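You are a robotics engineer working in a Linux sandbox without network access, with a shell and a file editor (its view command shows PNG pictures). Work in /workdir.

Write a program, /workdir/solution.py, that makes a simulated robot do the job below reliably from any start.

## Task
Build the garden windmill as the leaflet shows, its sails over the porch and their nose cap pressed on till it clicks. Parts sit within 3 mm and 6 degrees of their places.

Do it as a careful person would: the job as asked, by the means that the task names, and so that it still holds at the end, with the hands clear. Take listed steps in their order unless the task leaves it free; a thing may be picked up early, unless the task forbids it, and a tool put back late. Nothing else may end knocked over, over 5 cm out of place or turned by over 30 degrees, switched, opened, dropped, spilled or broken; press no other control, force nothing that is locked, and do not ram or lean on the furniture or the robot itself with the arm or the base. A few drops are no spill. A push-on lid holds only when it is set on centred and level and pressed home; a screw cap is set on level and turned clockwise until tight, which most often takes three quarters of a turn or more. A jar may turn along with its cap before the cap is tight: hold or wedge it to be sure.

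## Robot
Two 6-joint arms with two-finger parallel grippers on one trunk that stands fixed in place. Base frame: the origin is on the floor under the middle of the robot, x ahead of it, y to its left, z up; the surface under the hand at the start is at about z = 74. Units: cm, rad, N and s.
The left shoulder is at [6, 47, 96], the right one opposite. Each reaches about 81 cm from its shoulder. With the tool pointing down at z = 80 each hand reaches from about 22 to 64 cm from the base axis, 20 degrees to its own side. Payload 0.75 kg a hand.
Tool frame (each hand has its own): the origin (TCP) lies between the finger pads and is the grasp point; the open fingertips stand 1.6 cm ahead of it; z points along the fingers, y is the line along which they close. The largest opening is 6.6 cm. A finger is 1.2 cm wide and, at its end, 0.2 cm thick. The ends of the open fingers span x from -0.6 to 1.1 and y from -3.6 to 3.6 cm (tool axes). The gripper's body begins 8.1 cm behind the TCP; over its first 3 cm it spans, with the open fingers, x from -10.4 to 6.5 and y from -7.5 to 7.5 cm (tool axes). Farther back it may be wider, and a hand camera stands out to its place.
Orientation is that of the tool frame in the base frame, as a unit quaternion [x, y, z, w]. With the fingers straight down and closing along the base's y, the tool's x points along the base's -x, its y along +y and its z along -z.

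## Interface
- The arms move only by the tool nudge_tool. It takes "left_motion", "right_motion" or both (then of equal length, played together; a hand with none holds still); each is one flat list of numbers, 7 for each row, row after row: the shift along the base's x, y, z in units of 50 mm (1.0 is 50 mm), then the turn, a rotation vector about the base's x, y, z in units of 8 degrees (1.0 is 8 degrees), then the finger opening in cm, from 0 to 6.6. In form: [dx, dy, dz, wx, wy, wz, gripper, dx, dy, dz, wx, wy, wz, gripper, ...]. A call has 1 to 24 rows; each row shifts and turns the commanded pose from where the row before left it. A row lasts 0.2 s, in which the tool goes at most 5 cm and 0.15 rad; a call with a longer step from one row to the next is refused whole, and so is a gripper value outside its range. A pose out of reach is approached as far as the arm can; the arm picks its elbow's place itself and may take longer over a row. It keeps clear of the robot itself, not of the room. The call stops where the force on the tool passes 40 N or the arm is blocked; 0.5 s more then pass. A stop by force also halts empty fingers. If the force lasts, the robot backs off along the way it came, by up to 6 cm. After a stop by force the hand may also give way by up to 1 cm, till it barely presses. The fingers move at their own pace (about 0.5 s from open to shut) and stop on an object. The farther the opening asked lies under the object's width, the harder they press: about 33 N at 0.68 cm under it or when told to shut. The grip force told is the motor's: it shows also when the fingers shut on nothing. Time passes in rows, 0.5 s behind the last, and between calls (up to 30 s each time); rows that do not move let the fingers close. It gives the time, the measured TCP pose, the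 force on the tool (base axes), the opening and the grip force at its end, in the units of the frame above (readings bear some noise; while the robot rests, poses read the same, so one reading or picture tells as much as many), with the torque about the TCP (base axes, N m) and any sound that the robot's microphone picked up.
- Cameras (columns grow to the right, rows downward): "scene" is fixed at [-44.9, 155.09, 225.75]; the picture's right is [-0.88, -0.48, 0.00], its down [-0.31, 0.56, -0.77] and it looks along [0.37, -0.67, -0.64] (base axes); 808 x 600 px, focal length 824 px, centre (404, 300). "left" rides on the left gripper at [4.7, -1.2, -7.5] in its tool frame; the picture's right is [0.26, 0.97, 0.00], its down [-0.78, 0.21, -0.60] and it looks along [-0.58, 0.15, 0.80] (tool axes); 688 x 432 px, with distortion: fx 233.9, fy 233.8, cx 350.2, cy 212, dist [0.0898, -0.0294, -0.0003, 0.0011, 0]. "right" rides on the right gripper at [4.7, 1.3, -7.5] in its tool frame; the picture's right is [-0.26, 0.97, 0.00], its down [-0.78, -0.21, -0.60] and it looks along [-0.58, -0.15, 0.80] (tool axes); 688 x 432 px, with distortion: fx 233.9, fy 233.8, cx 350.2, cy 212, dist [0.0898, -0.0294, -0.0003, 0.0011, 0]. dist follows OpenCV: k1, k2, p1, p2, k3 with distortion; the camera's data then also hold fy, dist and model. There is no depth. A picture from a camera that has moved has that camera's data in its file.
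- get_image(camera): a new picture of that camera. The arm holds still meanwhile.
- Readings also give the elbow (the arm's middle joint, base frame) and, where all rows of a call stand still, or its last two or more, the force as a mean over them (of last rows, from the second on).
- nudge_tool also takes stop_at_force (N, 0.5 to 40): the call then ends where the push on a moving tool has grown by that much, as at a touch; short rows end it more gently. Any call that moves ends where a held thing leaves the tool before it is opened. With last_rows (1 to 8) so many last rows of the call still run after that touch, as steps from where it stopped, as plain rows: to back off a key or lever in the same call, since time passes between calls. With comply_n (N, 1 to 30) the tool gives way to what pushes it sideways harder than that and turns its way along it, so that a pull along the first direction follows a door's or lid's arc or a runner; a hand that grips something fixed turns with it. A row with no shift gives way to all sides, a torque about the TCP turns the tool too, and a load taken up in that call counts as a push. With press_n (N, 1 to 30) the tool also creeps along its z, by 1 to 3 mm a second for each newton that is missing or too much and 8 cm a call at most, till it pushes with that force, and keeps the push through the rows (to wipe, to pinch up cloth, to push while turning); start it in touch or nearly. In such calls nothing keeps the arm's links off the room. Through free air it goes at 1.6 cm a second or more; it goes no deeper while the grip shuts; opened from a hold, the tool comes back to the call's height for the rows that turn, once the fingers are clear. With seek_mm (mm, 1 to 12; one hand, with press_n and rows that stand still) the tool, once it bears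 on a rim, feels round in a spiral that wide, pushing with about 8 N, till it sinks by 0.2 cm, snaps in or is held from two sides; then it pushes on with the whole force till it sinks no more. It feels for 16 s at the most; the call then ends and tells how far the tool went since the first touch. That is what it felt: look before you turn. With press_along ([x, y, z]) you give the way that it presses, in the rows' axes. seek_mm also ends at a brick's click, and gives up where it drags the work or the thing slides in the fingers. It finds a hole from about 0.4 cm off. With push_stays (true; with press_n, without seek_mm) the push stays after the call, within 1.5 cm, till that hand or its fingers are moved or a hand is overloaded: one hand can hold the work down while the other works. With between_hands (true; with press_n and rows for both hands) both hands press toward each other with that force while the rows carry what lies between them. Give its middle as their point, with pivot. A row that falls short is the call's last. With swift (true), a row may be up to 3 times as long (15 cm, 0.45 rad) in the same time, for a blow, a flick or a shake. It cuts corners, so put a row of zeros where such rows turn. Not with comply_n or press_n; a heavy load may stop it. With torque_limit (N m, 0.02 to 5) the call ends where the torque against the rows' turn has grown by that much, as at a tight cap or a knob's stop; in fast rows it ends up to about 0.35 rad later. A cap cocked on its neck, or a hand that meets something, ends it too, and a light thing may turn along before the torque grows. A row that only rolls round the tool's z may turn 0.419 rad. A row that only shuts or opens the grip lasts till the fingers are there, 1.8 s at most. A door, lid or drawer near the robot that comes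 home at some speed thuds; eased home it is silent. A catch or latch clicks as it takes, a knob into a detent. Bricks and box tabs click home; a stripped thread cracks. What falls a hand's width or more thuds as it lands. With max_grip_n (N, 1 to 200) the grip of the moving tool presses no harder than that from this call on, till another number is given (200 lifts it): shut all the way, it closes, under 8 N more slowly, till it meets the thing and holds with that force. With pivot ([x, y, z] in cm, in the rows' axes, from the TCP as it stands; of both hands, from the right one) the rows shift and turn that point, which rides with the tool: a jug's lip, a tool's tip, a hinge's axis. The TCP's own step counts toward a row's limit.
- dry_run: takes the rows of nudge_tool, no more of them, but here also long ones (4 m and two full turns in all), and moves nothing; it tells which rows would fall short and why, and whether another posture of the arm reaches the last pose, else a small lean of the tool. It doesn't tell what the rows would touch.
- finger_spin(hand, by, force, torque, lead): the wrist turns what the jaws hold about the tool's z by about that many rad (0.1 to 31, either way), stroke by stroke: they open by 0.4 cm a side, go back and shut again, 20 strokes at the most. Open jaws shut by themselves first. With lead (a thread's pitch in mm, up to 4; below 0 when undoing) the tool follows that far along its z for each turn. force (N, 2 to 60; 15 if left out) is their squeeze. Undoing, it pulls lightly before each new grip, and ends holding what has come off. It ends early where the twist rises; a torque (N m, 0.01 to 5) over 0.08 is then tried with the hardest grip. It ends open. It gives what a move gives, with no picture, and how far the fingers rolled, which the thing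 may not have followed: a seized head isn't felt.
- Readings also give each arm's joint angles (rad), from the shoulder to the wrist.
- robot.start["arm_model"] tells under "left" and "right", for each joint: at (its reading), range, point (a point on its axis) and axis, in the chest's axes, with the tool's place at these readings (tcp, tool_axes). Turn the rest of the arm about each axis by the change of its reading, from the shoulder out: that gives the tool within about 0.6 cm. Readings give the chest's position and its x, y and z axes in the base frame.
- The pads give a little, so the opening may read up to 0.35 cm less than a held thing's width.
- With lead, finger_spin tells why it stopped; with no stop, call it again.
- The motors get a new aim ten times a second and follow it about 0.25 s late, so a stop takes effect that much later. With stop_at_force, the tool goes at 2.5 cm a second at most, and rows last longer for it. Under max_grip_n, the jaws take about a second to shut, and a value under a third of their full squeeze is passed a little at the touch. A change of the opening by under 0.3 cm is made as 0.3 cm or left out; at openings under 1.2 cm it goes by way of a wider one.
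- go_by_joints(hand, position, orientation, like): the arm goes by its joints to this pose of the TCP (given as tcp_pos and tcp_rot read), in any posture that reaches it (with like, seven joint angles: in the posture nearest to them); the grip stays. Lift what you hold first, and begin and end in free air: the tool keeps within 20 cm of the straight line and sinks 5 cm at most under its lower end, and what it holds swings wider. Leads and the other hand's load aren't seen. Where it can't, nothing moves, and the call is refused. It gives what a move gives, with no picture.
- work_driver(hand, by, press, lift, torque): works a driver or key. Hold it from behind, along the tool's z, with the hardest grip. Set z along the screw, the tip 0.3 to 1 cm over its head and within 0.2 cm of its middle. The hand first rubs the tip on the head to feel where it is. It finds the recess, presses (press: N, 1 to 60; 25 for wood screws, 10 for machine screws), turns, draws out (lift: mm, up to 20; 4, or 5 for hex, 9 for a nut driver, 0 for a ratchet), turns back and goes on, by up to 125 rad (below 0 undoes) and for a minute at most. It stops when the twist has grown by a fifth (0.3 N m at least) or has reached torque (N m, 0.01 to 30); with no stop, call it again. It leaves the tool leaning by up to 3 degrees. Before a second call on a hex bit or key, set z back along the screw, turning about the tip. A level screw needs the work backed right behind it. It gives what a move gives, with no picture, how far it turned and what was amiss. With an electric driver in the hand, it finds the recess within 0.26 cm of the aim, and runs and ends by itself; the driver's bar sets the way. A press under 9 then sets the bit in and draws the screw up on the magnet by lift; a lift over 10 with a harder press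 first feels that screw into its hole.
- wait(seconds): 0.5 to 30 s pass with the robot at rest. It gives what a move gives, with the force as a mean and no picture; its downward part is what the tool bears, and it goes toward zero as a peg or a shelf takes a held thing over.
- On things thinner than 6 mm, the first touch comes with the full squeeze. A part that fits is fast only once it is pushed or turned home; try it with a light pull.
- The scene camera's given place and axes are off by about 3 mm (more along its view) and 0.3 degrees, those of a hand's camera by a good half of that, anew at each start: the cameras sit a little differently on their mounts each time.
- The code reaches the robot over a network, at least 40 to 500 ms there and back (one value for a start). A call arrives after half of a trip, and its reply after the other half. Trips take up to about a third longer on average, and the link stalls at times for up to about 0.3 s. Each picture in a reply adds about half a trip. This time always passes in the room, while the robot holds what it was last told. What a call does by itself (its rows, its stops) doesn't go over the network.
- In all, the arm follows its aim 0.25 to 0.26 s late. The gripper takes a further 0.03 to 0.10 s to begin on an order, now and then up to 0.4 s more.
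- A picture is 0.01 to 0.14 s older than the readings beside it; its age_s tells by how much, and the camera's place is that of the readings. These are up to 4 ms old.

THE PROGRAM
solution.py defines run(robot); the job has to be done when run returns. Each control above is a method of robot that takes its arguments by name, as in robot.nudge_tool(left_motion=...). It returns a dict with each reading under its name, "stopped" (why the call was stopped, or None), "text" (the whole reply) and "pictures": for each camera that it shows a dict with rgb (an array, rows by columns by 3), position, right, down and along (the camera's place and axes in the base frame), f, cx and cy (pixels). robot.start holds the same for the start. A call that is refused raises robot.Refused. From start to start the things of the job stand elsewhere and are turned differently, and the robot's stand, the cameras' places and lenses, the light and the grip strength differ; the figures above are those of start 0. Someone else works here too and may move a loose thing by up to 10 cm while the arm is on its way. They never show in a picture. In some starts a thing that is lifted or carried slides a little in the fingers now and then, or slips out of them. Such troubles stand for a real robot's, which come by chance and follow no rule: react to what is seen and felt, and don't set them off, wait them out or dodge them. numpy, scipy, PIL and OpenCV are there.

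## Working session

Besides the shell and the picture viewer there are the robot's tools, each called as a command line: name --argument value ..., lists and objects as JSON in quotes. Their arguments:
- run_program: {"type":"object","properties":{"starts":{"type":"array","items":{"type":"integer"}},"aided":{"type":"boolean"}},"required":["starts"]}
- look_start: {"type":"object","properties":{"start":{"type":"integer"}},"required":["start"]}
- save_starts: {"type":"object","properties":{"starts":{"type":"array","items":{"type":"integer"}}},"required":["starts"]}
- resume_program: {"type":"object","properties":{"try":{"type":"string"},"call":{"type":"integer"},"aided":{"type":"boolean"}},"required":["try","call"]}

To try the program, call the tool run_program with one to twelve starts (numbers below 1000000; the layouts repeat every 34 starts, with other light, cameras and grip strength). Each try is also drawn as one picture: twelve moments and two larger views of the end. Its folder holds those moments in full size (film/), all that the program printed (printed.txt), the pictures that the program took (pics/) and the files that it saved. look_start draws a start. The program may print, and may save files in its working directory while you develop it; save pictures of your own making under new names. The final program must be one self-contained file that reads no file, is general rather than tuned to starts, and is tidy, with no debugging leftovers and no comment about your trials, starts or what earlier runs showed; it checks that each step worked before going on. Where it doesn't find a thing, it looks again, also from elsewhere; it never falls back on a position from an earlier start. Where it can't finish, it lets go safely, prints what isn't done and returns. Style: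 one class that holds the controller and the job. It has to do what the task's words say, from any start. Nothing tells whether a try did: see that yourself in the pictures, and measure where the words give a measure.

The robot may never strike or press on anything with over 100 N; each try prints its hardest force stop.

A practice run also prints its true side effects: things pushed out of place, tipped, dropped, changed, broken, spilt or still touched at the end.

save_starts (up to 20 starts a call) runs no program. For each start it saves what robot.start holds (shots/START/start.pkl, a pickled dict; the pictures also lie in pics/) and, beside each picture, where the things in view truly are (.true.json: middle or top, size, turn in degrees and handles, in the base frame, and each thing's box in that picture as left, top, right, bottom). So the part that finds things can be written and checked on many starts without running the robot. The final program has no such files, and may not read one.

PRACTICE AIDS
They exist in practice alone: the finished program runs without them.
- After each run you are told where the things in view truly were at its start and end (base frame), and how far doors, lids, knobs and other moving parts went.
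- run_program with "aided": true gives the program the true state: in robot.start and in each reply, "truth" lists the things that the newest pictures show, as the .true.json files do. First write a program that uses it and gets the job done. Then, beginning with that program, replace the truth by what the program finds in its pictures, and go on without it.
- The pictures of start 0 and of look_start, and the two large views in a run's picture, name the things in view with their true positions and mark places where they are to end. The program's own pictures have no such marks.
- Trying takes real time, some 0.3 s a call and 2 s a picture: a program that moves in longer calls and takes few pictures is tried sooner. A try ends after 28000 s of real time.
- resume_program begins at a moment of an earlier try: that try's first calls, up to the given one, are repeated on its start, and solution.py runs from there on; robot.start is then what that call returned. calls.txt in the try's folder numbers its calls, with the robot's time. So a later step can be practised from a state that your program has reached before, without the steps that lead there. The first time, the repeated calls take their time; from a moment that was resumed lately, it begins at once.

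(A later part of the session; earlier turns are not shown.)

```bash
cd /workdir && ls && wc -l src/*.py
```

```text
dev
pics
runs
shots
solution.py
src
start0
tmp
   107 src/a_geom.py
   223 src/b_models.py
   139 src/c_arm.py
   355 src/d_vision.py
   427 src/e_belief.py
    99 src/f_motion.py
   247 src/g_plan.py
   441 src/h_job.py
  2038 total
```

```bash
cd /workdir && cat src/h_job.py
```

```text
    # ------------------------------------------------------------ finding parts

    def survey(self):
        """Pictures of the whole table from both hands; after the first time, from other places."""
        views = []
        for x, y, heading, pitch in OUTLOOKS + self.random.uniform((-5, 0, -25, -8), (0, 4, 25, 0)) * bool(self.parts or self.failures):
            for hand, side in zip(HANDS, (1, -1)):
                tools = upright(x, side * y, np.array([106, 115]), side * heading * DEG) @ spin(Y, np.pi - pitch * DEG)
                postures = solve_joints(inv(SHOULDERS[hand]) @ tools)
                usable = (joint_room(postures) > 0) & (self.clearance(hand, postures, hand_balls(WIDEST), self.obstacles()) > 2)
                if usable.any():
                    self.travel(hand, postures[usable.argmax()])
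                    views.append(self.snap(hand))
        return views

    def take_stock(self):
        views = self.survey()
        self.anchor_cameras(views)
        for name in SEARCH_ORDER:
            found = self.discover(views, name, self.on_table)
            if name != "leaflet" and (not found or found.merit < 0.45):
                self.unsure.append(name)
        self.learn_from(views, [name for name in self.parts if name != "leaflet"])
        for name in self.parts.keys() & LOOKALIKES:
            self.face_right_way(views, name, LOOKALIKES[name])

    def nearer_hand(self, point):
        """The hand nearer to a point, after the other one has made room."""
        hand = HANDS[int(point[Y] < 0)]
        self.park(OTHER[hand])
        return hand

    def look_around(self, point):
        """Pictures of a place from above, each with the camera turned another way."""
        hand, views = self.nearer_hand(point), []
        postures = self.viewpoints(hand, point, 28)
        cameras = self.camera(hand, postures)
        merits = unit(place_of(cameras) - point)[:, Z]
        for _ in range(min(3, len(postures))):
            best = merits.argmax()
            self.travel(hand, postures[best])
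            views.append(self.snap(hand))
            merits = np.minimum(merits, 0.6 * length(cameras[:, :3, X] - cameras[best, :3, X]))
        return views

    def review(self, name):
        """Looks at a part from several sides; gives whether it is still there."""
        point, eyes, score = apply(self.pose_of(name), [MODELS[name].middle])[0], [], 0
        hand = self.nearer_hand(point)
        while len(eyes) < 3 and abs(score) < 2 and (posture := self.vantage(hand, point, [name], eyes)) is not None:
            self.travel(hand, posture)
            view = self.look(hand, **self.upset_of(name))
            eyes.append(place_of(view.pose))
            score += 1 if name in view.found else -1
        self.trace("review", name, score)
        return score > 0

    def find(self, name):
        """Looks for a part where it should be, then round that place, then all over the table."""
        if name in self.parts:
            if self.review(name):
                return
            base = self.chain(name)[-1]
            name = base if base != name and not self.review(base) else name
            last = np.r_[place_of(self.pose_of(name))[:2], TABLE]
            self.unsure += [other for other in self.pile(name)[1:] if not self.parts[other].seat]
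            if self.discover(self.look_around(last), name, lambda points: self.on_table(points) & (length(points - last) < 25)):
                return
        if not self.discover(self.survey(), name, self.on_table):
            raise RuntimeError(f"the {name} is nowhere to be seen")

    # ------------------------------------------------------------ handling parts

    def holds(self, hand):
        arm = self.arms[hand]
        return arm.load and arm.width > arm.grip.width - 0.35

    def check_load(self, hand):
        """Sees how the part lies in the fingers now, also through the other hand's camera if that stands by.

        Gives the parts that were seen.
        """
        name, pad = self.arms[hand].load, inv(self.hold(hand)) @ PAD
        self.loosen(name, (0.01, 0.003, 0.01, 0.003 / self.arms[hand].grip.width, 0.005, 0.001), pad)
        if not self.holds(hand):
            raise RuntimeError(f"the {name} has left the hand")
        return {seen for eye in (hand, OTHER[hand]) if not self.arms[eye].parked
                for seen in self.look(eye, **{name: (SLIP, pad)}).found}

    def reach_for(self, name, hand, grip):
        """Brings the open jaws round a part, looking at it on the way."""
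        arm, upsets = self.arms[hand], self.upset_of(name)
        self.travel(hand, self.posture(hand, drawn_back(self.pose_of(name) @ grip.pose, UP, STAND_OFF)))
        for base, (spread, axes) in upsets.items():
            self.loosen(base, np.multiply(spread, 0.1), axes)
        if name not in self.look(hand, **upsets).found:
            raise RuntimeError(f"the {name} is not where it was")
        arm.grip, arm.opening = grip, grip.opening
        self.glide(hand, drawn_back(self.pose_of(name) @ grip.pose, UP, 1.0))
        self.edge_to(hand, self.posture(hand, self.pose_of(name) @ grip.pose))
        self.look(hand)
        self.trace("at grip", untwist(inv(self.pose_of(name) @ grip.pose @ PAD) @ self.tool(hand) @ PAD))

    def shut(self, name, hand):
        """Shuts the jaws and checks by their opening that they have met the part."""
        arm = self.arms[hand]
        self.set_jaws(hand, 0)
        if not -0.35 < arm.width - arm.grip.width < 0.2 + 3 * abs(arm.grip.skew):
            raise RuntimeError(f"the jaws missed the {name}")

    def take(self, name, hand, grip):
        """Grips a part, which the jaws centre and square up between them."""
        arm, part = self.arms[hand], self.parts[name]
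        self.reach_for(name, hand, grip)
        arm.origin = spot_at(part.pose)
        if part.seat:
            arm.origin = Bag(**{**vars(part.seat), "pose": inv(self.pose_of(part.on)) @ part.pose})
        self.shut(name, hand)
        base = part.on
        self.pass_to(name, hand)
        if base in FIXTURES + SAILS:
            self.loosen(base, (0.1, 0.1, 0.005, 0.001, 0.001, 0.015))
        if grip.skew:
            part.pose = part.pose @ spin(Z, grip.skew - np.copysign(cocking(grip, arm.width), grip.skew))
            self.loosen(name, JOLT)
            return self.check_load(hand)
        pad = grip.pose @ PAD
        self.loosen(name, (0.03, 0.2, 0.03, 0.05, 0.01, 0.05), pad)
        motion = np.zeros((6, len(self.doubt)))
        motion[:, self.slots[name]] = adjoint(inv(pad))
        motion[:, self.slots[hand, "mount"]] = adjoint(inv(part.pose @ pad))
        self.pin(motion, untwist(inv(PAD) @ self.hold(hand) @ pad), (9, 0.04, 9, 0.005 + 0.03 / grip.width, 9, 0.008))

    def over_seat(self, hand, seat, offset):
        """The tool's pose that holds its part so far off a seat, in the axes of its entry."""
        return shifted(self.seat_pose(seat), self.entry(seat)[:3, :3] @ offset) @ inv(self.hold(hand))

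    def watch(self, hand, seat):
        """Brings the other hand's camera to where it sees the held part meet its seat."""
        posture = self.vantage(OTHER[hand], place_of(self.entry(seat)), [self.arms[hand].load, seat.on])
        if posture is not None:
            self.travel(OTHER[hand], posture)
            if not self.check_load(hand) & set(self.chain(seat.on)):
                self.unsure.append(seat.on)
                raise RuntimeError(f"the {seat.on} is not where it was")

    def hover(self, hand, seat, spot, trim):
        """Holds the part still at a spot off the seat, and learns by how much the aim has to be trimmed for that."""
        name = self.arms[hand].load
        for _ in range(4):
            if spot[Z] > seat.rim:
                self.poise(hand, self.over_seat(hand, seat, spot + trim), 0.5 * self.entry(seat)[:3, Z])
            else:
                self.edge_to(hand, self.posture(hand, self.over_seat(hand, seat, spot + trim)))
            trim -= 0.5 * np.clip(self.off_seat(name, seat)[:3] - spot, -0.3, 0.3) * (spot[Z] > seat.rim)
            self.check_load(hand)
            off = self.off_seat(name, seat)
            self.trace("hover", spot, off, trim)
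            if (np.abs(off - np.r_[spot, 0, 0, 0]) < np.add(seat.play, (0.03, 0.03, 0.13, 0.02, 0.02, 0.01))).all():
                return

    def lower(self, hand, seat, spot, trim):
        """Feels toward the seat in short steps, which press only lightly, till the part stops or its base gives way."""
        name, start, stalls = self.arms[hand].load, self.entry(seat), 0
        off = self.off_seat(name, seat)
        while stalls < 2 and off[Z] > (0.08 if seat.yields else -0.6):
            aside = spot[:2] if off[Z] > min(seat.rim, 1.2) - 0.25 else off[:2]
            offset = np.r_[aside, off[Z] - (0.25 if seat.yields else 0.35) - 0.15 * stalls]
            self.edge_to(hand, self.posture(hand, self.over_seat(hand, seat, offset + trim)))
            if seat.yields and self.off_seat(name, seat)[Z] < seat.rim - 0.15:
                for base in self.chain(seat.on):
                    self.loosen(base, (0.015, 0.015, 0.04, 0.01, 0.01, 0.005))
                self.check_load(hand)
            before, off = off, self.off_seat(name, seat)
            stalls = stalls + 1 if before[Z] - off[Z] < 0.1 else 0
            self.trace("lower", off, place_of(inv(start) @ self.entry(seat)))
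            if place_of(inv(start) @ self.entry(seat))[Z] < -0.3:
                break
        return off

    def insert(self, hand, seat):
        """Offers the held part to its seat, each time where the opening most likely is, till it is in."""
        name, trim = self.arms[hand].load, np.zeros(3)
        height = min(self.off_seat(name, seat)[Z] + 0.3, seat.rim + 0.25)
        guesses = self.random.normal(size=(500, 2)) * self.random.choice([0.05, 0.1, 0.16], (500, 1))
        guesses[0] = 0
        weights = np.ones(len(guesses))
        for attempt in range(14):
            if seat.on and attempt in (2, 8):
                self.watch(hand, seat)
            spot = np.r_[guesses[(fits_in(guesses[:, None] - guesses, 0.03) @ weights).argmax() * (attempt > 2)], height]
            self.hover(hand, seat, spot, trim)
            off = self.lower(hand, seat, spot, trim)
            if off[Z] <= -0.6 and seat.on:
                break
            if off[Z] < (0.45 if name == "nose" or not seat.on else 0.25):
                return
            weights *= 1 - 0.8 * fits_in(guesses - off[:2], 0.02)
            height = min(off[Z] + 0.4, seat.rim + 0.25)
            self.settle()
            self.edge_to(hand, self.posture(hand, self.over_seat(hand, seat, np.r_[off[:2], height] + trim)), True)
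        self.unsure += self.chain(seat.on)[:1]
        raise RuntimeError(f"the {name} does not go in")

    def press_home(self, hand):
        """Presses the nose on till it clicks, while the other hand holds the cap against it."""
        other, along = OTHER[hand], -self.entry(SEATS["nose"])[:3, Z]
        plan = self.backing(self.pose_of("roof"), self.obstacles())[HANDS.index(hand)]
        if not plan:
            raise RuntimeError("no hand can hold the cap")
        self.reach_for("roof", other, plan.grip)
        self.shut("roof", other)
        homes, trims = {side: self.tool(side) for side in HANDS}, dict.fromkeys(HANDS, 0)
        force, rise = 0.0, 2.0
        for turn in range(60):
            gone = {side: place_of(self.tool(side) - homes[side]) for side in HANDS}
            sunk = (gone[hand] - gone[other]) @ along
            self.trace("press", force, sunk, gone[hand] @ self.pose_of("roof")[:3, :3], gone[other] @ self.pose_of("roof")[:3, :3])
            if rise < 0 and force == 0:
                break
            steady = max(length(gone[other]), length(gone[hand] - sunk * along)) < 0.3
            force, aims = max(0.0, force + rise * (steady or rise < 0)), {}
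            for side, sign in ((hand, 1), (other, -1)):
                self.arms[side].push[:3] = sign * force * along
                due = self.posture(side, shifted(homes[side], along * sunk * (sign > 0)))
                miss = due - self.arms[side].joints
                trims[side] += 0.5 * (miss - np.clip(miss, -0.002, 0.002))
                aims[side] = [self.aims(side, due, 0) + trims[side]]
            reply = self.drive(**aims)
            if self.snapped or turn > 35 or max(length(reply[f"{side}_wrist_force"]) for side in HANDS) > 34:
                rise = -6.0
        self.let_go(other, UP)

    def let_go(self, hand, out):
        arm = self.arms[hand]
        if arm.load:
            self.pass_to(arm.load, None)
        arm.push[:] = 0
        self.set_aim(hand, self.aims(hand, arm.joints, 0))
        self.set_jaws(hand, arm.grip.opening)
        self.glide(hand, drawn_back(self.tool(hand), out, STAND_OFF))
        self.set_jaws(hand, WIDEST)
        arm.grip = None

    def confirm(self, hand, name, seat):
        """Sees whether a part that has been let go sits in its seat."""
        self.settle()
        self.enter(name, self.seat_pose(seat), np.add(seat.play, (0.07, 0.07, 0.12, 0.02, 0.02, 0.02)), seat.on, seat.lead)
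        found = name in self.look(hand, **{name: (JOLT, seat.lead)}).found
        if not self.arms[OTHER[hand]].parked:
            found |= name in self.look(OTHER[hand]).found
        self.trace("left", name, found, self.off_seat(name, seat))
        if not (found and self.sits(name, seat) or self.review(name) and self.sits(name, seat)):
            raise RuntimeError(f"the {name} does not sit right")
        self.parts[name].seat = seat if seat.on else None

    def sits(self, name, seat):
        off = self.off_seat(name, seat)
        if seat is SEATS["nose"]:
            return self.snapped
        return not seat.on or length(off[:3]) < 0.25 and length(off[3:5 if name == "finial" else 6]) < 5 * DEG

    def deliver(self, hand, seat):
        """Takes the held part into a seat and leaves it there."""
        name = self.arms[hand].load
        if not self.entered(name, seat):
            out = self.entry(SEATS[name])[:3, Z] if self.entered(name, SEATS[name]) else UP
            self.glide(hand, shifted(self.tool(hand), LIFT * out), 0.7)
            self.park(OTHER[hand])
            self.check_load(hand)
            self.trace("held", self.arms[hand].width, untwist(inv(PAD) @ self.hold(hand) @ self.arms[hand].grip.pose @ PAD))
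            self.travel(hand, self.posture(hand, self.over_seat(hand, seat, (seat.rim + 2) * UP)), 2.5)
            if seat.on not in self.check_load(hand) - {"shaft"} | {None}:
                self.watch(hand, seat)
            self.glide(hand, self.over_seat(hand, seat, (seat.rim + 1) * UP))
        self.insert(hand, seat)
        if seat is SEATS["nose"] and not self.snapped:
            self.press_home(hand)
        self.let_go(hand, self.entry(seat)[:3, Z])
        self.confirm(hand, name, seat)

    def carry(self, name, stations):
        """Takes a part on the first leg of a way through these stations; gives whether there is such a way."""
        for skew in np.array([0] if stations[0].seats[0].on else [0, 12, -12, 22, -22, 32, -32]) * DEG:
            plan = self.choose(self.source(name, skew), *stations)
            if plan:
                grip, seat = plan.grip, stations[0].seats[plan.end]
                self.trace("plan", name, "to", seat.on, "skew", skew, plan.hand, plan.cost, grip.width, grip.pose[Z, X])
                if skew:
                    grip = Bag(pose=spin(Z, skew) @ grip.pose, width=grip.width, skew=skew, opening=WIDEST)
                self.park(OTHER[plan.hand])
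                if not self.entered(name, seat):
                    self.relabel(name, MODELS[name].likes[plan.start])
                self.unsure.append(name)
                self.take(name, plan.hand, grip)
                self.deliver(plan.hand, seat)
                self.unsure.remove(name)
                return True
        return False

    def set_aside(self, name, keep_off=()):
        """Takes a part, and first what lies on it, to a place where it is out of the way."""
        for top in self.pile(name)[::-1]:
            if not self.carry(top, [self.free_spots(top, keep_off)]):
                raise RuntimeError(f"no hand can take the {top} away")

    def advance(self, name):
        """Takes a part to its seat or, where no grip allows that, to a place from which one does."""
        for top in self.pile(name)[1:]:
            self.set_aside(top)
        goal = self.goal(name, [SEATS[name]])
        for side, plan in enumerate(self.backing(self.pose_of("roof"), self.obstacles()) if name == "nose" else ()):
            goal.table[side] += plan.cost if plan else np.inf
        if not any(self.carry(name, [self.free_spots(name) for _ in range(relays)] + [goal]) for relays in range(3)):
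            raise RuntimeError(f"no hand can take the {name} to its place")

    def slide_foot(self, there):
        """Drags the foot by its peg toward a stance, as far as one grip allows. It is too heavy to lift."""
        here = stance_of(self.pose_of("foot"))
        change = stance_change(here, there)
        change /= max(1, np.ceil(abs(change[2]) / 0.7))
        change[2] += np.clip(0.3 * change[2], -0.15, 0.15)
        station = self.station("foot", standing(here + np.linspace(0, change, int(length(change * SCRAPE) / 1.2) + 2)))
        while True:
            counts = np.isfinite(station.table).cumprod(1).sum(1)
            costs = np.where(np.isfinite(station.table), station.table, 0).max(1) - counts
            side, number = divmod(costs.argmin(), costs.shape[1])
            if counts[side, number] < 2:
                raise RuntimeError("no hand can slide the foot")
            if all(self.has_room(station, side, k, number) for k in range(counts[side, number])):
                break
        hand, grip = HANDS[side], station.thing.grips[number]
        self.park(OTHER[hand])
        self.unsure.append("foot")
        self.reach_for("foot", hand, grip)
        self.shut("foot", hand)
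        self.arms[hand].push[[0, 1, 5]] = DRAG * unit(change * SCRAPE) * SCRAPE
        self.follow(hand, self.posture(hand, station.tools[1:counts[side, number], number]), 1.2)
        stance = stance_of(self.tool(hand) @ inv(grip.pose))
        stance[2] -= np.copysign(cocking(grip, self.arms[hand].width), change[2])
        self.trace("slide", here, change, stance_change(here, stance), self.arms[hand].width, untwist(inv(standing(stance)) @ self.tool(hand) @ inv(grip.pose))[2:])
        self.enter("foot", standing(stance), NUDGE)
        self.let_go(hand, UP)
        if "foot" not in self.look(hand, **self.upset_of("foot")).found:
            raise RuntimeError("the foot is not where it was left")
        self.trace("slid", stance_change(here, stance_of(self.pose_of("foot"))))
        self.unsure.remove("foot")

    def place_foot(self):
        """Slides the foot to where the hands can reach all seats, after clearing its way."""
        for _ in range(4):
            site = self.site()
            self.trace("site", stance_of(self.pose_of("foot")), site.legs, site.blockers, site.cost)
            if not site.legs:
                break
            for name in sorted(site.blockers, key=lambda name: len(self.pile(name))):
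                self.set_aside(name, site.way[::3])
            for leg in np.repeat(site.legs, 8, axis=0):
                if length(stance_change(stance_of(self.pose_of("foot")), leg) * SCRAPE) > 1.2:
                    self.slide_foot(leg)
        self.sited = True

    # ------------------------------------------------------------ the whole job

    def free_hands(self):
        """Puts back what the hands hold and takes them away from whatever they touch."""
        for hand, arm in sorted(self.arms.items(), key=lambda item: bool(item[1].load)):
            if self.holds(hand) and arm.origin and not (arm.load == "nose" and self.entered("nose", SEATS["nose"])):
                origin, arm.origin = arm.origin, None
                self.deliver(hand, origin)
            elif arm.grip:
                self.let_go(hand, -self.tool(hand)[:3, Z])

    def inspect(self):
        """Looks the mill over from both sides, and takes a closer look at each loose fitting that isn't seen."""
        point, seen = place_of(self.pose_of("deck")), set()
        for hand in HANDS:
            self.park(OTHER[hand])
            posture = self.vantage(hand, point, [name for name in FITTINGS if name not in seen])
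            if posture is not None:
                self.travel(hand, posture)
                seen.update(self.look(hand).found)
        self.trace("unseen", set(STEPS) - seen)
        for name in FITTINGS:
            if name not in seen:
                self.find(name)

    def steps_left(self):
        """What is still to be mounted, in the leaflet's order; of the railings, the farthest from the rack come first."""
        left = [name for name in STEPS if not self.mounted(name)]
        if left and left[0] in RAILINGS:
            rack = place_of(self.pose_of("rack"))
            left.sort(key=lambda name: -length(place_of(self.seat_pose(SEATS[name])) - rack) if name in RAILINGS else 0)
        return left

    def build(self):
        """Works through the steps; after trouble it frees the hands, finds the parts again and goes on."""
        step, inspected = "survey", False
        while self.failures.count(step) < PATIENCE:
            try:
                self.free_hands()
                if self.outline is None:
                    self.take_stock()
                elif self.unsure:
                    self.find(self.unsure[0])
                    self.unsure.pop(0)
                elif not self.sited:
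                    step = "foot"
                    self.place_foot()
                elif self.snapped and not self.mounted("nose"):
                    self.seat("nose", SEATS["nose"])
                elif self.steps_left():
                    step, inspected = self.steps_left()[0], False
                    self.advance(step)
                elif not inspected:
                    self.inspect()
                    inspected = True
                else:
                    break
            except (RuntimeError, self.robot.Refused) as trouble:
                print(f"Trouble with the {step}: {trouble}.")
                self.failures.append(step)
        self.leave()

    def leave(self):
        """Lets go, takes the hands clear and tells how far the job has got."""
        for _ in range(3):
            try:
                self.free_hands()
                for hand in HANDS:
                    self.park(hand)
                break
            except (RuntimeError, self.robot.Refused) as trouble:
                print(f"Trouble in taking the hands clear: {trouble}.")
        left = self.steps_left()
        print(f"Not done: {', '.join(left)}." if left else "The windmill is built and its nose cap has clicked.")


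def run(robot):
    Windmill(robot).build()
```

```bash
cd /workdir && cat src/a_geom.py src/b_models.py
```

```text
"""Builds the garden windmill with two arms, guided by the hand cameras.

Every part has a solid model. Its edges are fitted to the pictures, and one Kalman filter turns
the fits into the places of all parts and the true geometry of both arms. Grasps and paths are
planned on the same models. Lengths are in cm, angles in rad, poses are 4 x 4 matrices.
"""
from types import SimpleNamespace as Bag

import cv2
import numpy as np
from numpy.linalg import inv
from scipy.ndimage import distance_transform_edt
from scipy.spatial import ConvexHull
from scipy.spatial.transform import Rotation

DEG = np.pi / 180
X, Y, Z = range(3)
UP = np.array([0.0, 0.0, 1.0])
TABLE = 74.0
HANDS = ("left", "right")
OTHER = dict(left="right", right="left")


# ---------------------------------------------------------------- poses

def move(x=0.0, y=0.0, z=0.0):
    pose = np.zeros(np.broadcast(x, y, z).shape + (4, 4)) + np.eye(4)
    pose[..., X, 3], pose[..., Y, 3], pose[..., Z, 3] = x, y, z
    return pose


def spin(axis, angle):
    pose = np.zeros(np.shape(angle) + (4, 4)) + np.eye(4)
    a, b = (axis + 1) % 3, (axis + 2) % 3
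    pose[..., a, a] = pose[..., b, b] = np.cos(angle)
    pose[..., b, a] = np.sin(angle)
    pose[..., a, b] = -pose[..., b, a]
    return pose


def upright(x, y, z, yaw):
    return move(x, y, z) @ spin(Z, yaw)


def shifted(pose, by):
    return move(*np.moveaxis(np.asarray(by), -1, 0)) @ pose


def apply(pose, points):
    return np.asarray(points) @ np.swapaxes(pose[..., :3, :3], -1, -2) + pose[..., None, :3, 3]


def place_of(pose):
    return pose[..., :3, 3]


def yaw_of(pose):
    return np.arctan2(pose[..., Y, X], pose[..., X, X])


def stance_of(pose):
    """The x, y and yaw of a pose that stands on the table."""
    return np.array([pose[X, 3], pose[Y, 3], yaw_of(pose)])


def standing(stance):
    return upright(stance[..., 0], stance[..., 1], TABLE, stance[..., 2])


def stance_change(start, end):
    change = end - start
    change[..., 2] = wrap(change[..., 2])
    return change


def twist(step):
    """The pose of a shift and a rotation vector."""
    pose = move(step[..., X], step[..., Y], step[..., Z])
    pose[..., :3, :3] = Rotation.from_rotvec(step[..., 3:]).as_matrix()
    return pose


def untwist(pose):
    return np.concatenate([place_of(pose), Rotation.from_matrix(pose[..., :3, :3]).as_rotvec()], -1)


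def adjoint(pose):
    """Carries a small twist from the pose's own axes into the axes that the pose is given in."""
    axes, (x, y, z) = pose[:3, :3], place_of(pose)
    out = np.zeros((6, 6))
    out[:3, :3] = out[3:, 3:] = axes
    out[:3, 3:] = np.array([[0, -z, y], [z, 0, -x], [-y, x, 0]]) @ axes
    return out


def wrap(angle, period=2 * np.pi):
    return (angle + period / 2) % period - period / 2


def length(vector):
    return np.sqrt(np.square(vector).sum(-1))


def unit(vector):
    return vector / (length(vector)[..., None] + 1e-12)


# ---------------------------------------------------------------- solid models

PAINTS = dict(
    table=(217, 177, 113), green=(96, 130, 93), brick=(235, 140, 100), slab=(188, 180, 152),
    white=(295, 290, 262), pale=(278, 236, 150), thatch=(194, 160, 98), tar=(100, 92, 78),
    red=(250, 95, 70), cream=(255, 243, 197), yellow=(295, 238, 90), rack=(146, 111, 68),
    block=(195, 148, 92), iron=(80, 72, 62), plank=(228, 183, 107), door=(96, 130, 93), hole=(45, 40, 32),
    paper=(330, 330, 310))
SIDE_LIGHT = np.array([0.52, 0.46, 0.39])


def box(x0, x1, y0, y1, z0, z1):
    return np.array([(x, y, z) for x in (x0, x1) for y in (y0, y1) for z in (z0, z1)], float)


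def post(width, depth, z0, z1):
    return box(-width / 2, width / 2, -depth / 2, depth / 2, z0, z1)


def stub(width, depth, z0, z1):
    """A post with a bevelled top."""
    return np.vstack([post(width, depth, z0, z1 - 0.22), post(width - 0.3, depth - 0.3, z0, z1)[1::2]])


def lathe(sides, *rings):
    """Corners of a solid with a regular section; each ring is a width across flats and a height."""
    angles = (np.arange(sides) + 0.5) * 2 * np.pi / sides
    scale = 0.5 / np.cos(np.pi / sides)
    return np.array([(w * scale * np.cos(a), w * scale * np.sin(a), z) for w, z in rings for a in angles])


def prism(outline, y0, y1):
    return np.array([(x, y, z) for y in (y0, y1) for x, z in outline], float)


def around(times, shapes):
    return [(apply(spin(Z, k * 2 * np.pi / times), corners), paint)
            for k in range(times) for corners, paint in shapes]


def mirrored(shapes):
    return [(corners * (side, 1, 1), paint) for side in (1, -1) for corners, paint in shapes]


def solid_set(shapes, spacing):
    """Face planes and points along the edges of a union of convex, painted solids."""
    planes, points, tangents = [], [], []
    for corners, _ in shapes:
        faces = ConvexHull(corners).equations
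        faces = faces[np.unique(faces.round(4) + 0.0, axis=0, return_index=True)[1]]
        on_face = (np.abs(corners @ faces[:, :3].T + faces[:, 3]) < 1e-3).astype(int)
        planes.append(faces)
        for a, b in corners[np.argwhere(np.triu(on_face @ on_face.T, 1) >= 2)]:
            count = max(1, round(length(b - a) / spacing))
            points += [a + (b - a) * (k + 0.5) / count for k in range(count)]
            tangents += [unit(b - a)] * count
    counts = [len(faces) for faces in planes]
    corners = np.vstack([corners for corners, _ in shapes])
    solids = Bag(shapes=shapes, planes=np.vstack(planes), first=np.cumsum([0] + counts[:-1]),
                 owner=np.repeat(np.arange(len(shapes)), counts), corners=corners,
                 low=corners.min(0), high=corners.max(0),
                 paints=np.array([PAINTS[paint] for _, paint in shapes], float))
    outside = distance_to(solids, np.array(points)) > -1e-3
    solids.points, solids.tangents = np.array(points)[outside], np.array(tangents)[outside]
    return solids


def distance_to(solids, points):
    """A lower bound of each point's distance from the solids; below zero inside."""
    heights = points @ solids.planes[:, :3].T + solids.planes[:, 3]
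    return np.maximum.reduceat(heights, solids.first, axis=1).min(1)


def model(shapes, key, turns=1, bulk=None, grips=()):
    """A thing: its looks, the paint that gives it away, its symmetry, its bulk and where to hold it."""
    thing = solid_set(shapes, 0.16)
    thing.key, thing.turns, thing.grips, thing.templates = key, turns, grips, {}
    thing.likes = spin(Z, np.arange(turns) * 2 * np.pi / turns)
    thing.bulk = solid_set([(corners, key) for corners in bulk] if bulk else shapes, 1.2)
    thing.radius, thing.middle = length(thing.corners[:, :2]).max(), (thing.low + thing.high) / 2
    thing.weight = 0.006 * sum(ConvexHull(corners).volume for corners, _ in shapes)
    return thing


def grip(across, width, depth, tilts, at=(0, 0), spare=1.4, cost=0.0):
    """Jaws closing at these headings, fingertips down to this height, the tool leaning by these angles."""
    return [Bag(pose=upright(*at, depth + 0.3 * np.cos(t) + 0.5 * abs(np.sin(t)), a * DEG) @ spin(Y, np.pi + t) @ inv(PAD),
                width=width, skew=0, opening=min(width + spare, WIDEST), cost=cost + (abs(t) - abs(tilts[0]) * DEG) ** 2)
            for a in across for t in np.multiply(tilts, DEG)]


def cocking(grip, opening):
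    """By how much a part must be turned between the jaws to keep them this far open."""
    angles = np.linspace(0, 0.7, 15)
    return np.interp(opening + 0.05, grip.width / np.cos(angles) + np.tan(angles), angles)


PAD = move(0.4, 0, 1.25)
WIDEST = 6.6
BY_X, BY_Y = (90, 270), (0, 180)
LEANS = (0, 10, -10, 20, -20, 30, -30, 40, -40, 50, -50, 60, -60)


def pegged(shapes, height, key, turns, bulk):
    peg = stub(3, 3, height, height + 1.41)
    return model(shapes + [(peg, "pale")], key, turns, bulk + [peg], grip(BY_X + BY_Y, 3.0, height + 0.25, LEANS))


def foot_model():
    slab, body = stub(15, 15, 0, 1.42), lathe(8, (9.6, 1.42), (9.6, 5.79))
    frame = mirrored([(box(1.37, 1.69, -6.75, -4.7, 1.42, 1.91), "white")])
    frame.append((box(-1.69, 1.69, -7.09, -6.75, 1.42, 1.91), "white"))
    windows = around(4, [(box(-0.7, 0.7, -4.91, -4.7, 2.93, 4.6), "slab")])[1:]
    return pegged([(slab, "slab"), (body, "brick")] + frame + windows, 5.79, "brick", 1,
                  [slab, body, box(-1.69, 1.69, -7.09, -4.7, 1.42, 1.91)])


def porch_model():
    return model([(post(2.6, 1.8, 0, 3.19), "white"), (prism([(-1.3, 3.19), (1.3, 3.19), (0, 3.92)], -0.9, 0.9), "red"),
                  (box(-0.79, 0.79, -0.95, -0.8, 0.6, 2.91), "door")], "red",
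                 grips=grip(BY_X, 2.6, 2.0, LEANS) + grip(BY_Y, 1.85, 2.0, LEANS))


def deck_model():
    slant = np.tan(np.pi / 8)
    walls = [[(side * r * slant, -r, 0) for side in (1, -1) for r in radii] for radii in ((7.08, 7.41), (7.99, 8.3))]
    end = np.array([(2.74, -7.41, 0), (2.74, -7.99, 0)])
    walls.append(np.vstack([end, apply(spin(Z, np.pi / 4), end * (-1, 1, 1)), [(7.99 * slant, -7.99, 0)]]))
    rim = around(8, [(np.vstack([wall + 0.8 * UP, wall + 1.57 * UP]), "green") for wall in walls])
    plinth = lathe(8, (9.2, 0.8), (9.2, 1.8))
    return pegged([(lathe(8, (16.6, 0), (16.6, 0.8)), "plank"), (plinth, "white")] + rim, 1.8, "white", 4,
                  [lathe(8, (16.6, 0), (16.6, 1.57)), plinth])


def railing_model():
    balusters = [(post(0.42, 0.37, 1.1, 2.62) + (0.82 * k, 0, 0), "white") for k in range(-3, 4)]
    return model([(stub(5.4, 0.5, -1.1, 0) * (1, 1, -1), "white"), (post(5.4, 0.48, 2.62, 3.2), "white")] + balusters,
                 "white", 2, [post(5.4, 0.5, 0, 3.2)],
                 grip(BY_Y, 0.5, 2.55, LEANS[:9]) + grip(BY_X, 5.4, 2.6, LEANS[:9], spare=0.8, cost=1.5))


def storey_model(width, height, window):
    body = lathe(8, (width, 0), (width - 1.2, height - 0.01))
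    windows = around(4, [(box(-window / 2, window / 2, 0.25 - width / 2, -2, 1.35, 1.35 + 1.19 * window), "slab")])
    return pegged([(body, "thatch")] + windows, height - 0.01, "pale", 4, [body])


def floor_model():
    base = post(5.8, 7.8, 0, 1.8)
    cheeks = [box(0.5, 1.85, -2.06, 2.94, 1.8, 2.6), box(1.12, 1.85, -2.94, -2.06, 1.8, 2.6),
              box(0.5, 1.85, -3.4, -2.94, 1.8, 2.6)]
    return model([(base, "green"), (box(-1.85, 1.85, 2.94, 3.4, 1.8, 2.6), "pale"),
                  (box(-2.4, 2.4, -3.95, -3.8, 0.33, 1.47), "white")] + mirrored([(cheek, "pale") for cheek in cheeks]),
                 "green", 1, [base, post(3.7, 6.8, 1.8, 2.6)], grip(BY_X, 3.7, 1.98, LEANS))


def shaft_model():
    pieces = [post(0.8, 1.6, 0, 7.6), post(2, 1.6, 5.0, 5.7), stub(0.8, 1.2, 7.6, 8.8), stub(0.6, 0.9, 8.8, 10.0),
              lathe(12, (0.47, 10.0), (0.47, 10.7), (0.25, 10.88))]
    return model([(piece, "iron") for piece in pieces], "iron", 2,
                 grips=grip(BY_X, 0.8, 6.6, (50, -50, 60, -60, 70, -70) + LEANS[:9]))


def roof_model():
    def arch(radius):
        return [(radius * np.cos(a), 1.2 + radius * np.sin(a)) for a in np.linspace(0, np.pi, 13)]

    body = prism([(-2.91, 0), (2.91, 0)] + arch(2.91), -3.9, 3.9)
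    gable = [(prism(arch(2.48), -3.92, -3.8), "thatch")] + mirrored([(box(0.5, 1.95, -3.92, -3.8, 0, 1.2), "thatch")])
    holes = [(box(-0.5, 0.5, -3.93, -3.8, 0, 1.68), "hole"),
             (prism([(-0.35, 3), (0.35, 3), (-0.35, 4.08), (0.35, 4.08), (0, 4.12)], -0.45, 0.25), "hole")]
    return model([(body, "tar")] + gable + holes, "tar", 1, [body], grip(BY_X, 5.8, 0.5, LEANS))


def sails_model(cloth, hole_x, hole_y):
    arm = [(box(hole_x / 2, 1.4, -1.4, 1.4, 0, 1.2), "green"),
           (box(-hole_x / 2, hole_x / 2, hole_y / 2, 1.4, 0, 1.2), "green"),
           (box(1.4, 11.6, -0.33, 0.33, 0, 0.6), "green"), (box(3.2, 11.55, -3.4, -0.33, 0, 0.39), cloth)]
    bulk = [post(2.8, 2.8, 0, 1.2), post(23.2, 0.66, 0, 0.6)] + [corners for corners, _ in around(2, arm[3:])]
    return model(around(2, arm), cloth, 2, bulk, grip(BY_Y, 2.8, 0.25, LEANS) + grip(BY_X, 2.8, 0.72, LEANS, cost=0.4))


def finial_model():
    ball = lathe(12, *[(1.19 * np.cos(a), 3.21 + 0.59 * np.sin(a)) for a in np.arange(-75, 80, 30) * DEG])
    pieces = [lathe(12, (0.3, 0), (0.56, 0.18), (0.56, 1.1)), lathe(12, (1.37, 1.1), (1.37, 2.4), (0.95, 2.6)), ball]
    return model([(piece, "red") for piece in pieces], "red", 24,
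                 [lathe(8, (0.56, 0), (0.56, 1.1)), lathe(8, (1.4, 1.1), (1.4, 2.4), (1.1, 3.8))],
                 grip(range(0, 360, 15), 1.4, 1.45, LEANS))


def nose_model():
    return model([(lathe(20, (1.99, 0), (1.99, 1.33), (1.2, 1.64), (0.3, 1.72)), "yellow")], "yellow", 24,
                 [lathe(8, (2, 0), (2, 1.7))], grip(range(0, 360, 15), 2.0, 0.3, LEANS[:11]))


RAILINGS = [f"railing {k + 1}" for k in range(8)]
RACK_PLACES = [move(x, 3.4 * row - 5.1, 1.0) for row in range(4) for x in (-3.5, 3.5)]
RACK = [(post(14, 12.4, 0, 1.0), "rack")] + [(box(-6.75, 6.75, y + 0.31 * side, y + 0.67 * side, 1.0, 1.7), "rack")
                                             for y in (-5.1, -1.7, 1.7, 5.1) for side in (1, -1)]
BLOCK = [(post(6, 5, 0, 3.2), "block"), (box(-3, 3, -7.5, -2.5, 0, 2), "block"),
         (box(-0.35, 0.35, -5.85, -5.15, 1.9, 2.01), "hole")]
BOARD = apply(spin(X, -29 * DEG), post(42, 0.02, 0, 30.2))
MODELS = dict(
    foot=foot_model(), porch=porch_model(), deck=deck_model(), **dict.fromkeys(RAILINGS, railing_model()),
    large=storey_model(9.2, 4.4, 1.35), medium=storey_model(8.0, 4.2, 1.17),
    small=storey_model(6.8, 4.0, 1.0), floor=floor_model(), shaft=shaft_model(), roof=roof_model(),
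    cream=sails_model("cream", 0.85, 1.27), red=sails_model("red", 0.96, 0.66),
    finial=finial_model(), nose=nose_model(), rack=model(RACK, "rack", 2, [post(14, 12.4, 0, 1.7)]),
    block=model(BLOCK, "block"),
    leaflet=model([(BOARD, "paper")], "paper", 1, [np.vstack([BOARD, BOARD * (1, 1, 0)])]))
MODELS["cap"] = Bag(bulk=MODELS["roof"].bulk, grips=grip(BY_X, 5.8, 0.3, LEANS, at=(0, 1.5)))
TOPPLED = dict(finial=[move(-1.9, 0, 0.685) @ spin(Y, np.pi / 2)])


def laden(name, seats):
    """One model for a thing and the parts that sit on it in these seats."""
    poses, shapes = {name: np.eye(4)}, list(MODELS[name].shapes)
    for other, seat in seats.items():
        poses[other], thing = poses[seat.on] @ seat.pose, MODELS[other]
        shapes += [(apply(poses[other], corners), paint) for corners, paint in (thing.bulk if other in RAILINGS else thing).shapes]
    return model(shapes, thing.key) if seats else MODELS[name]
```

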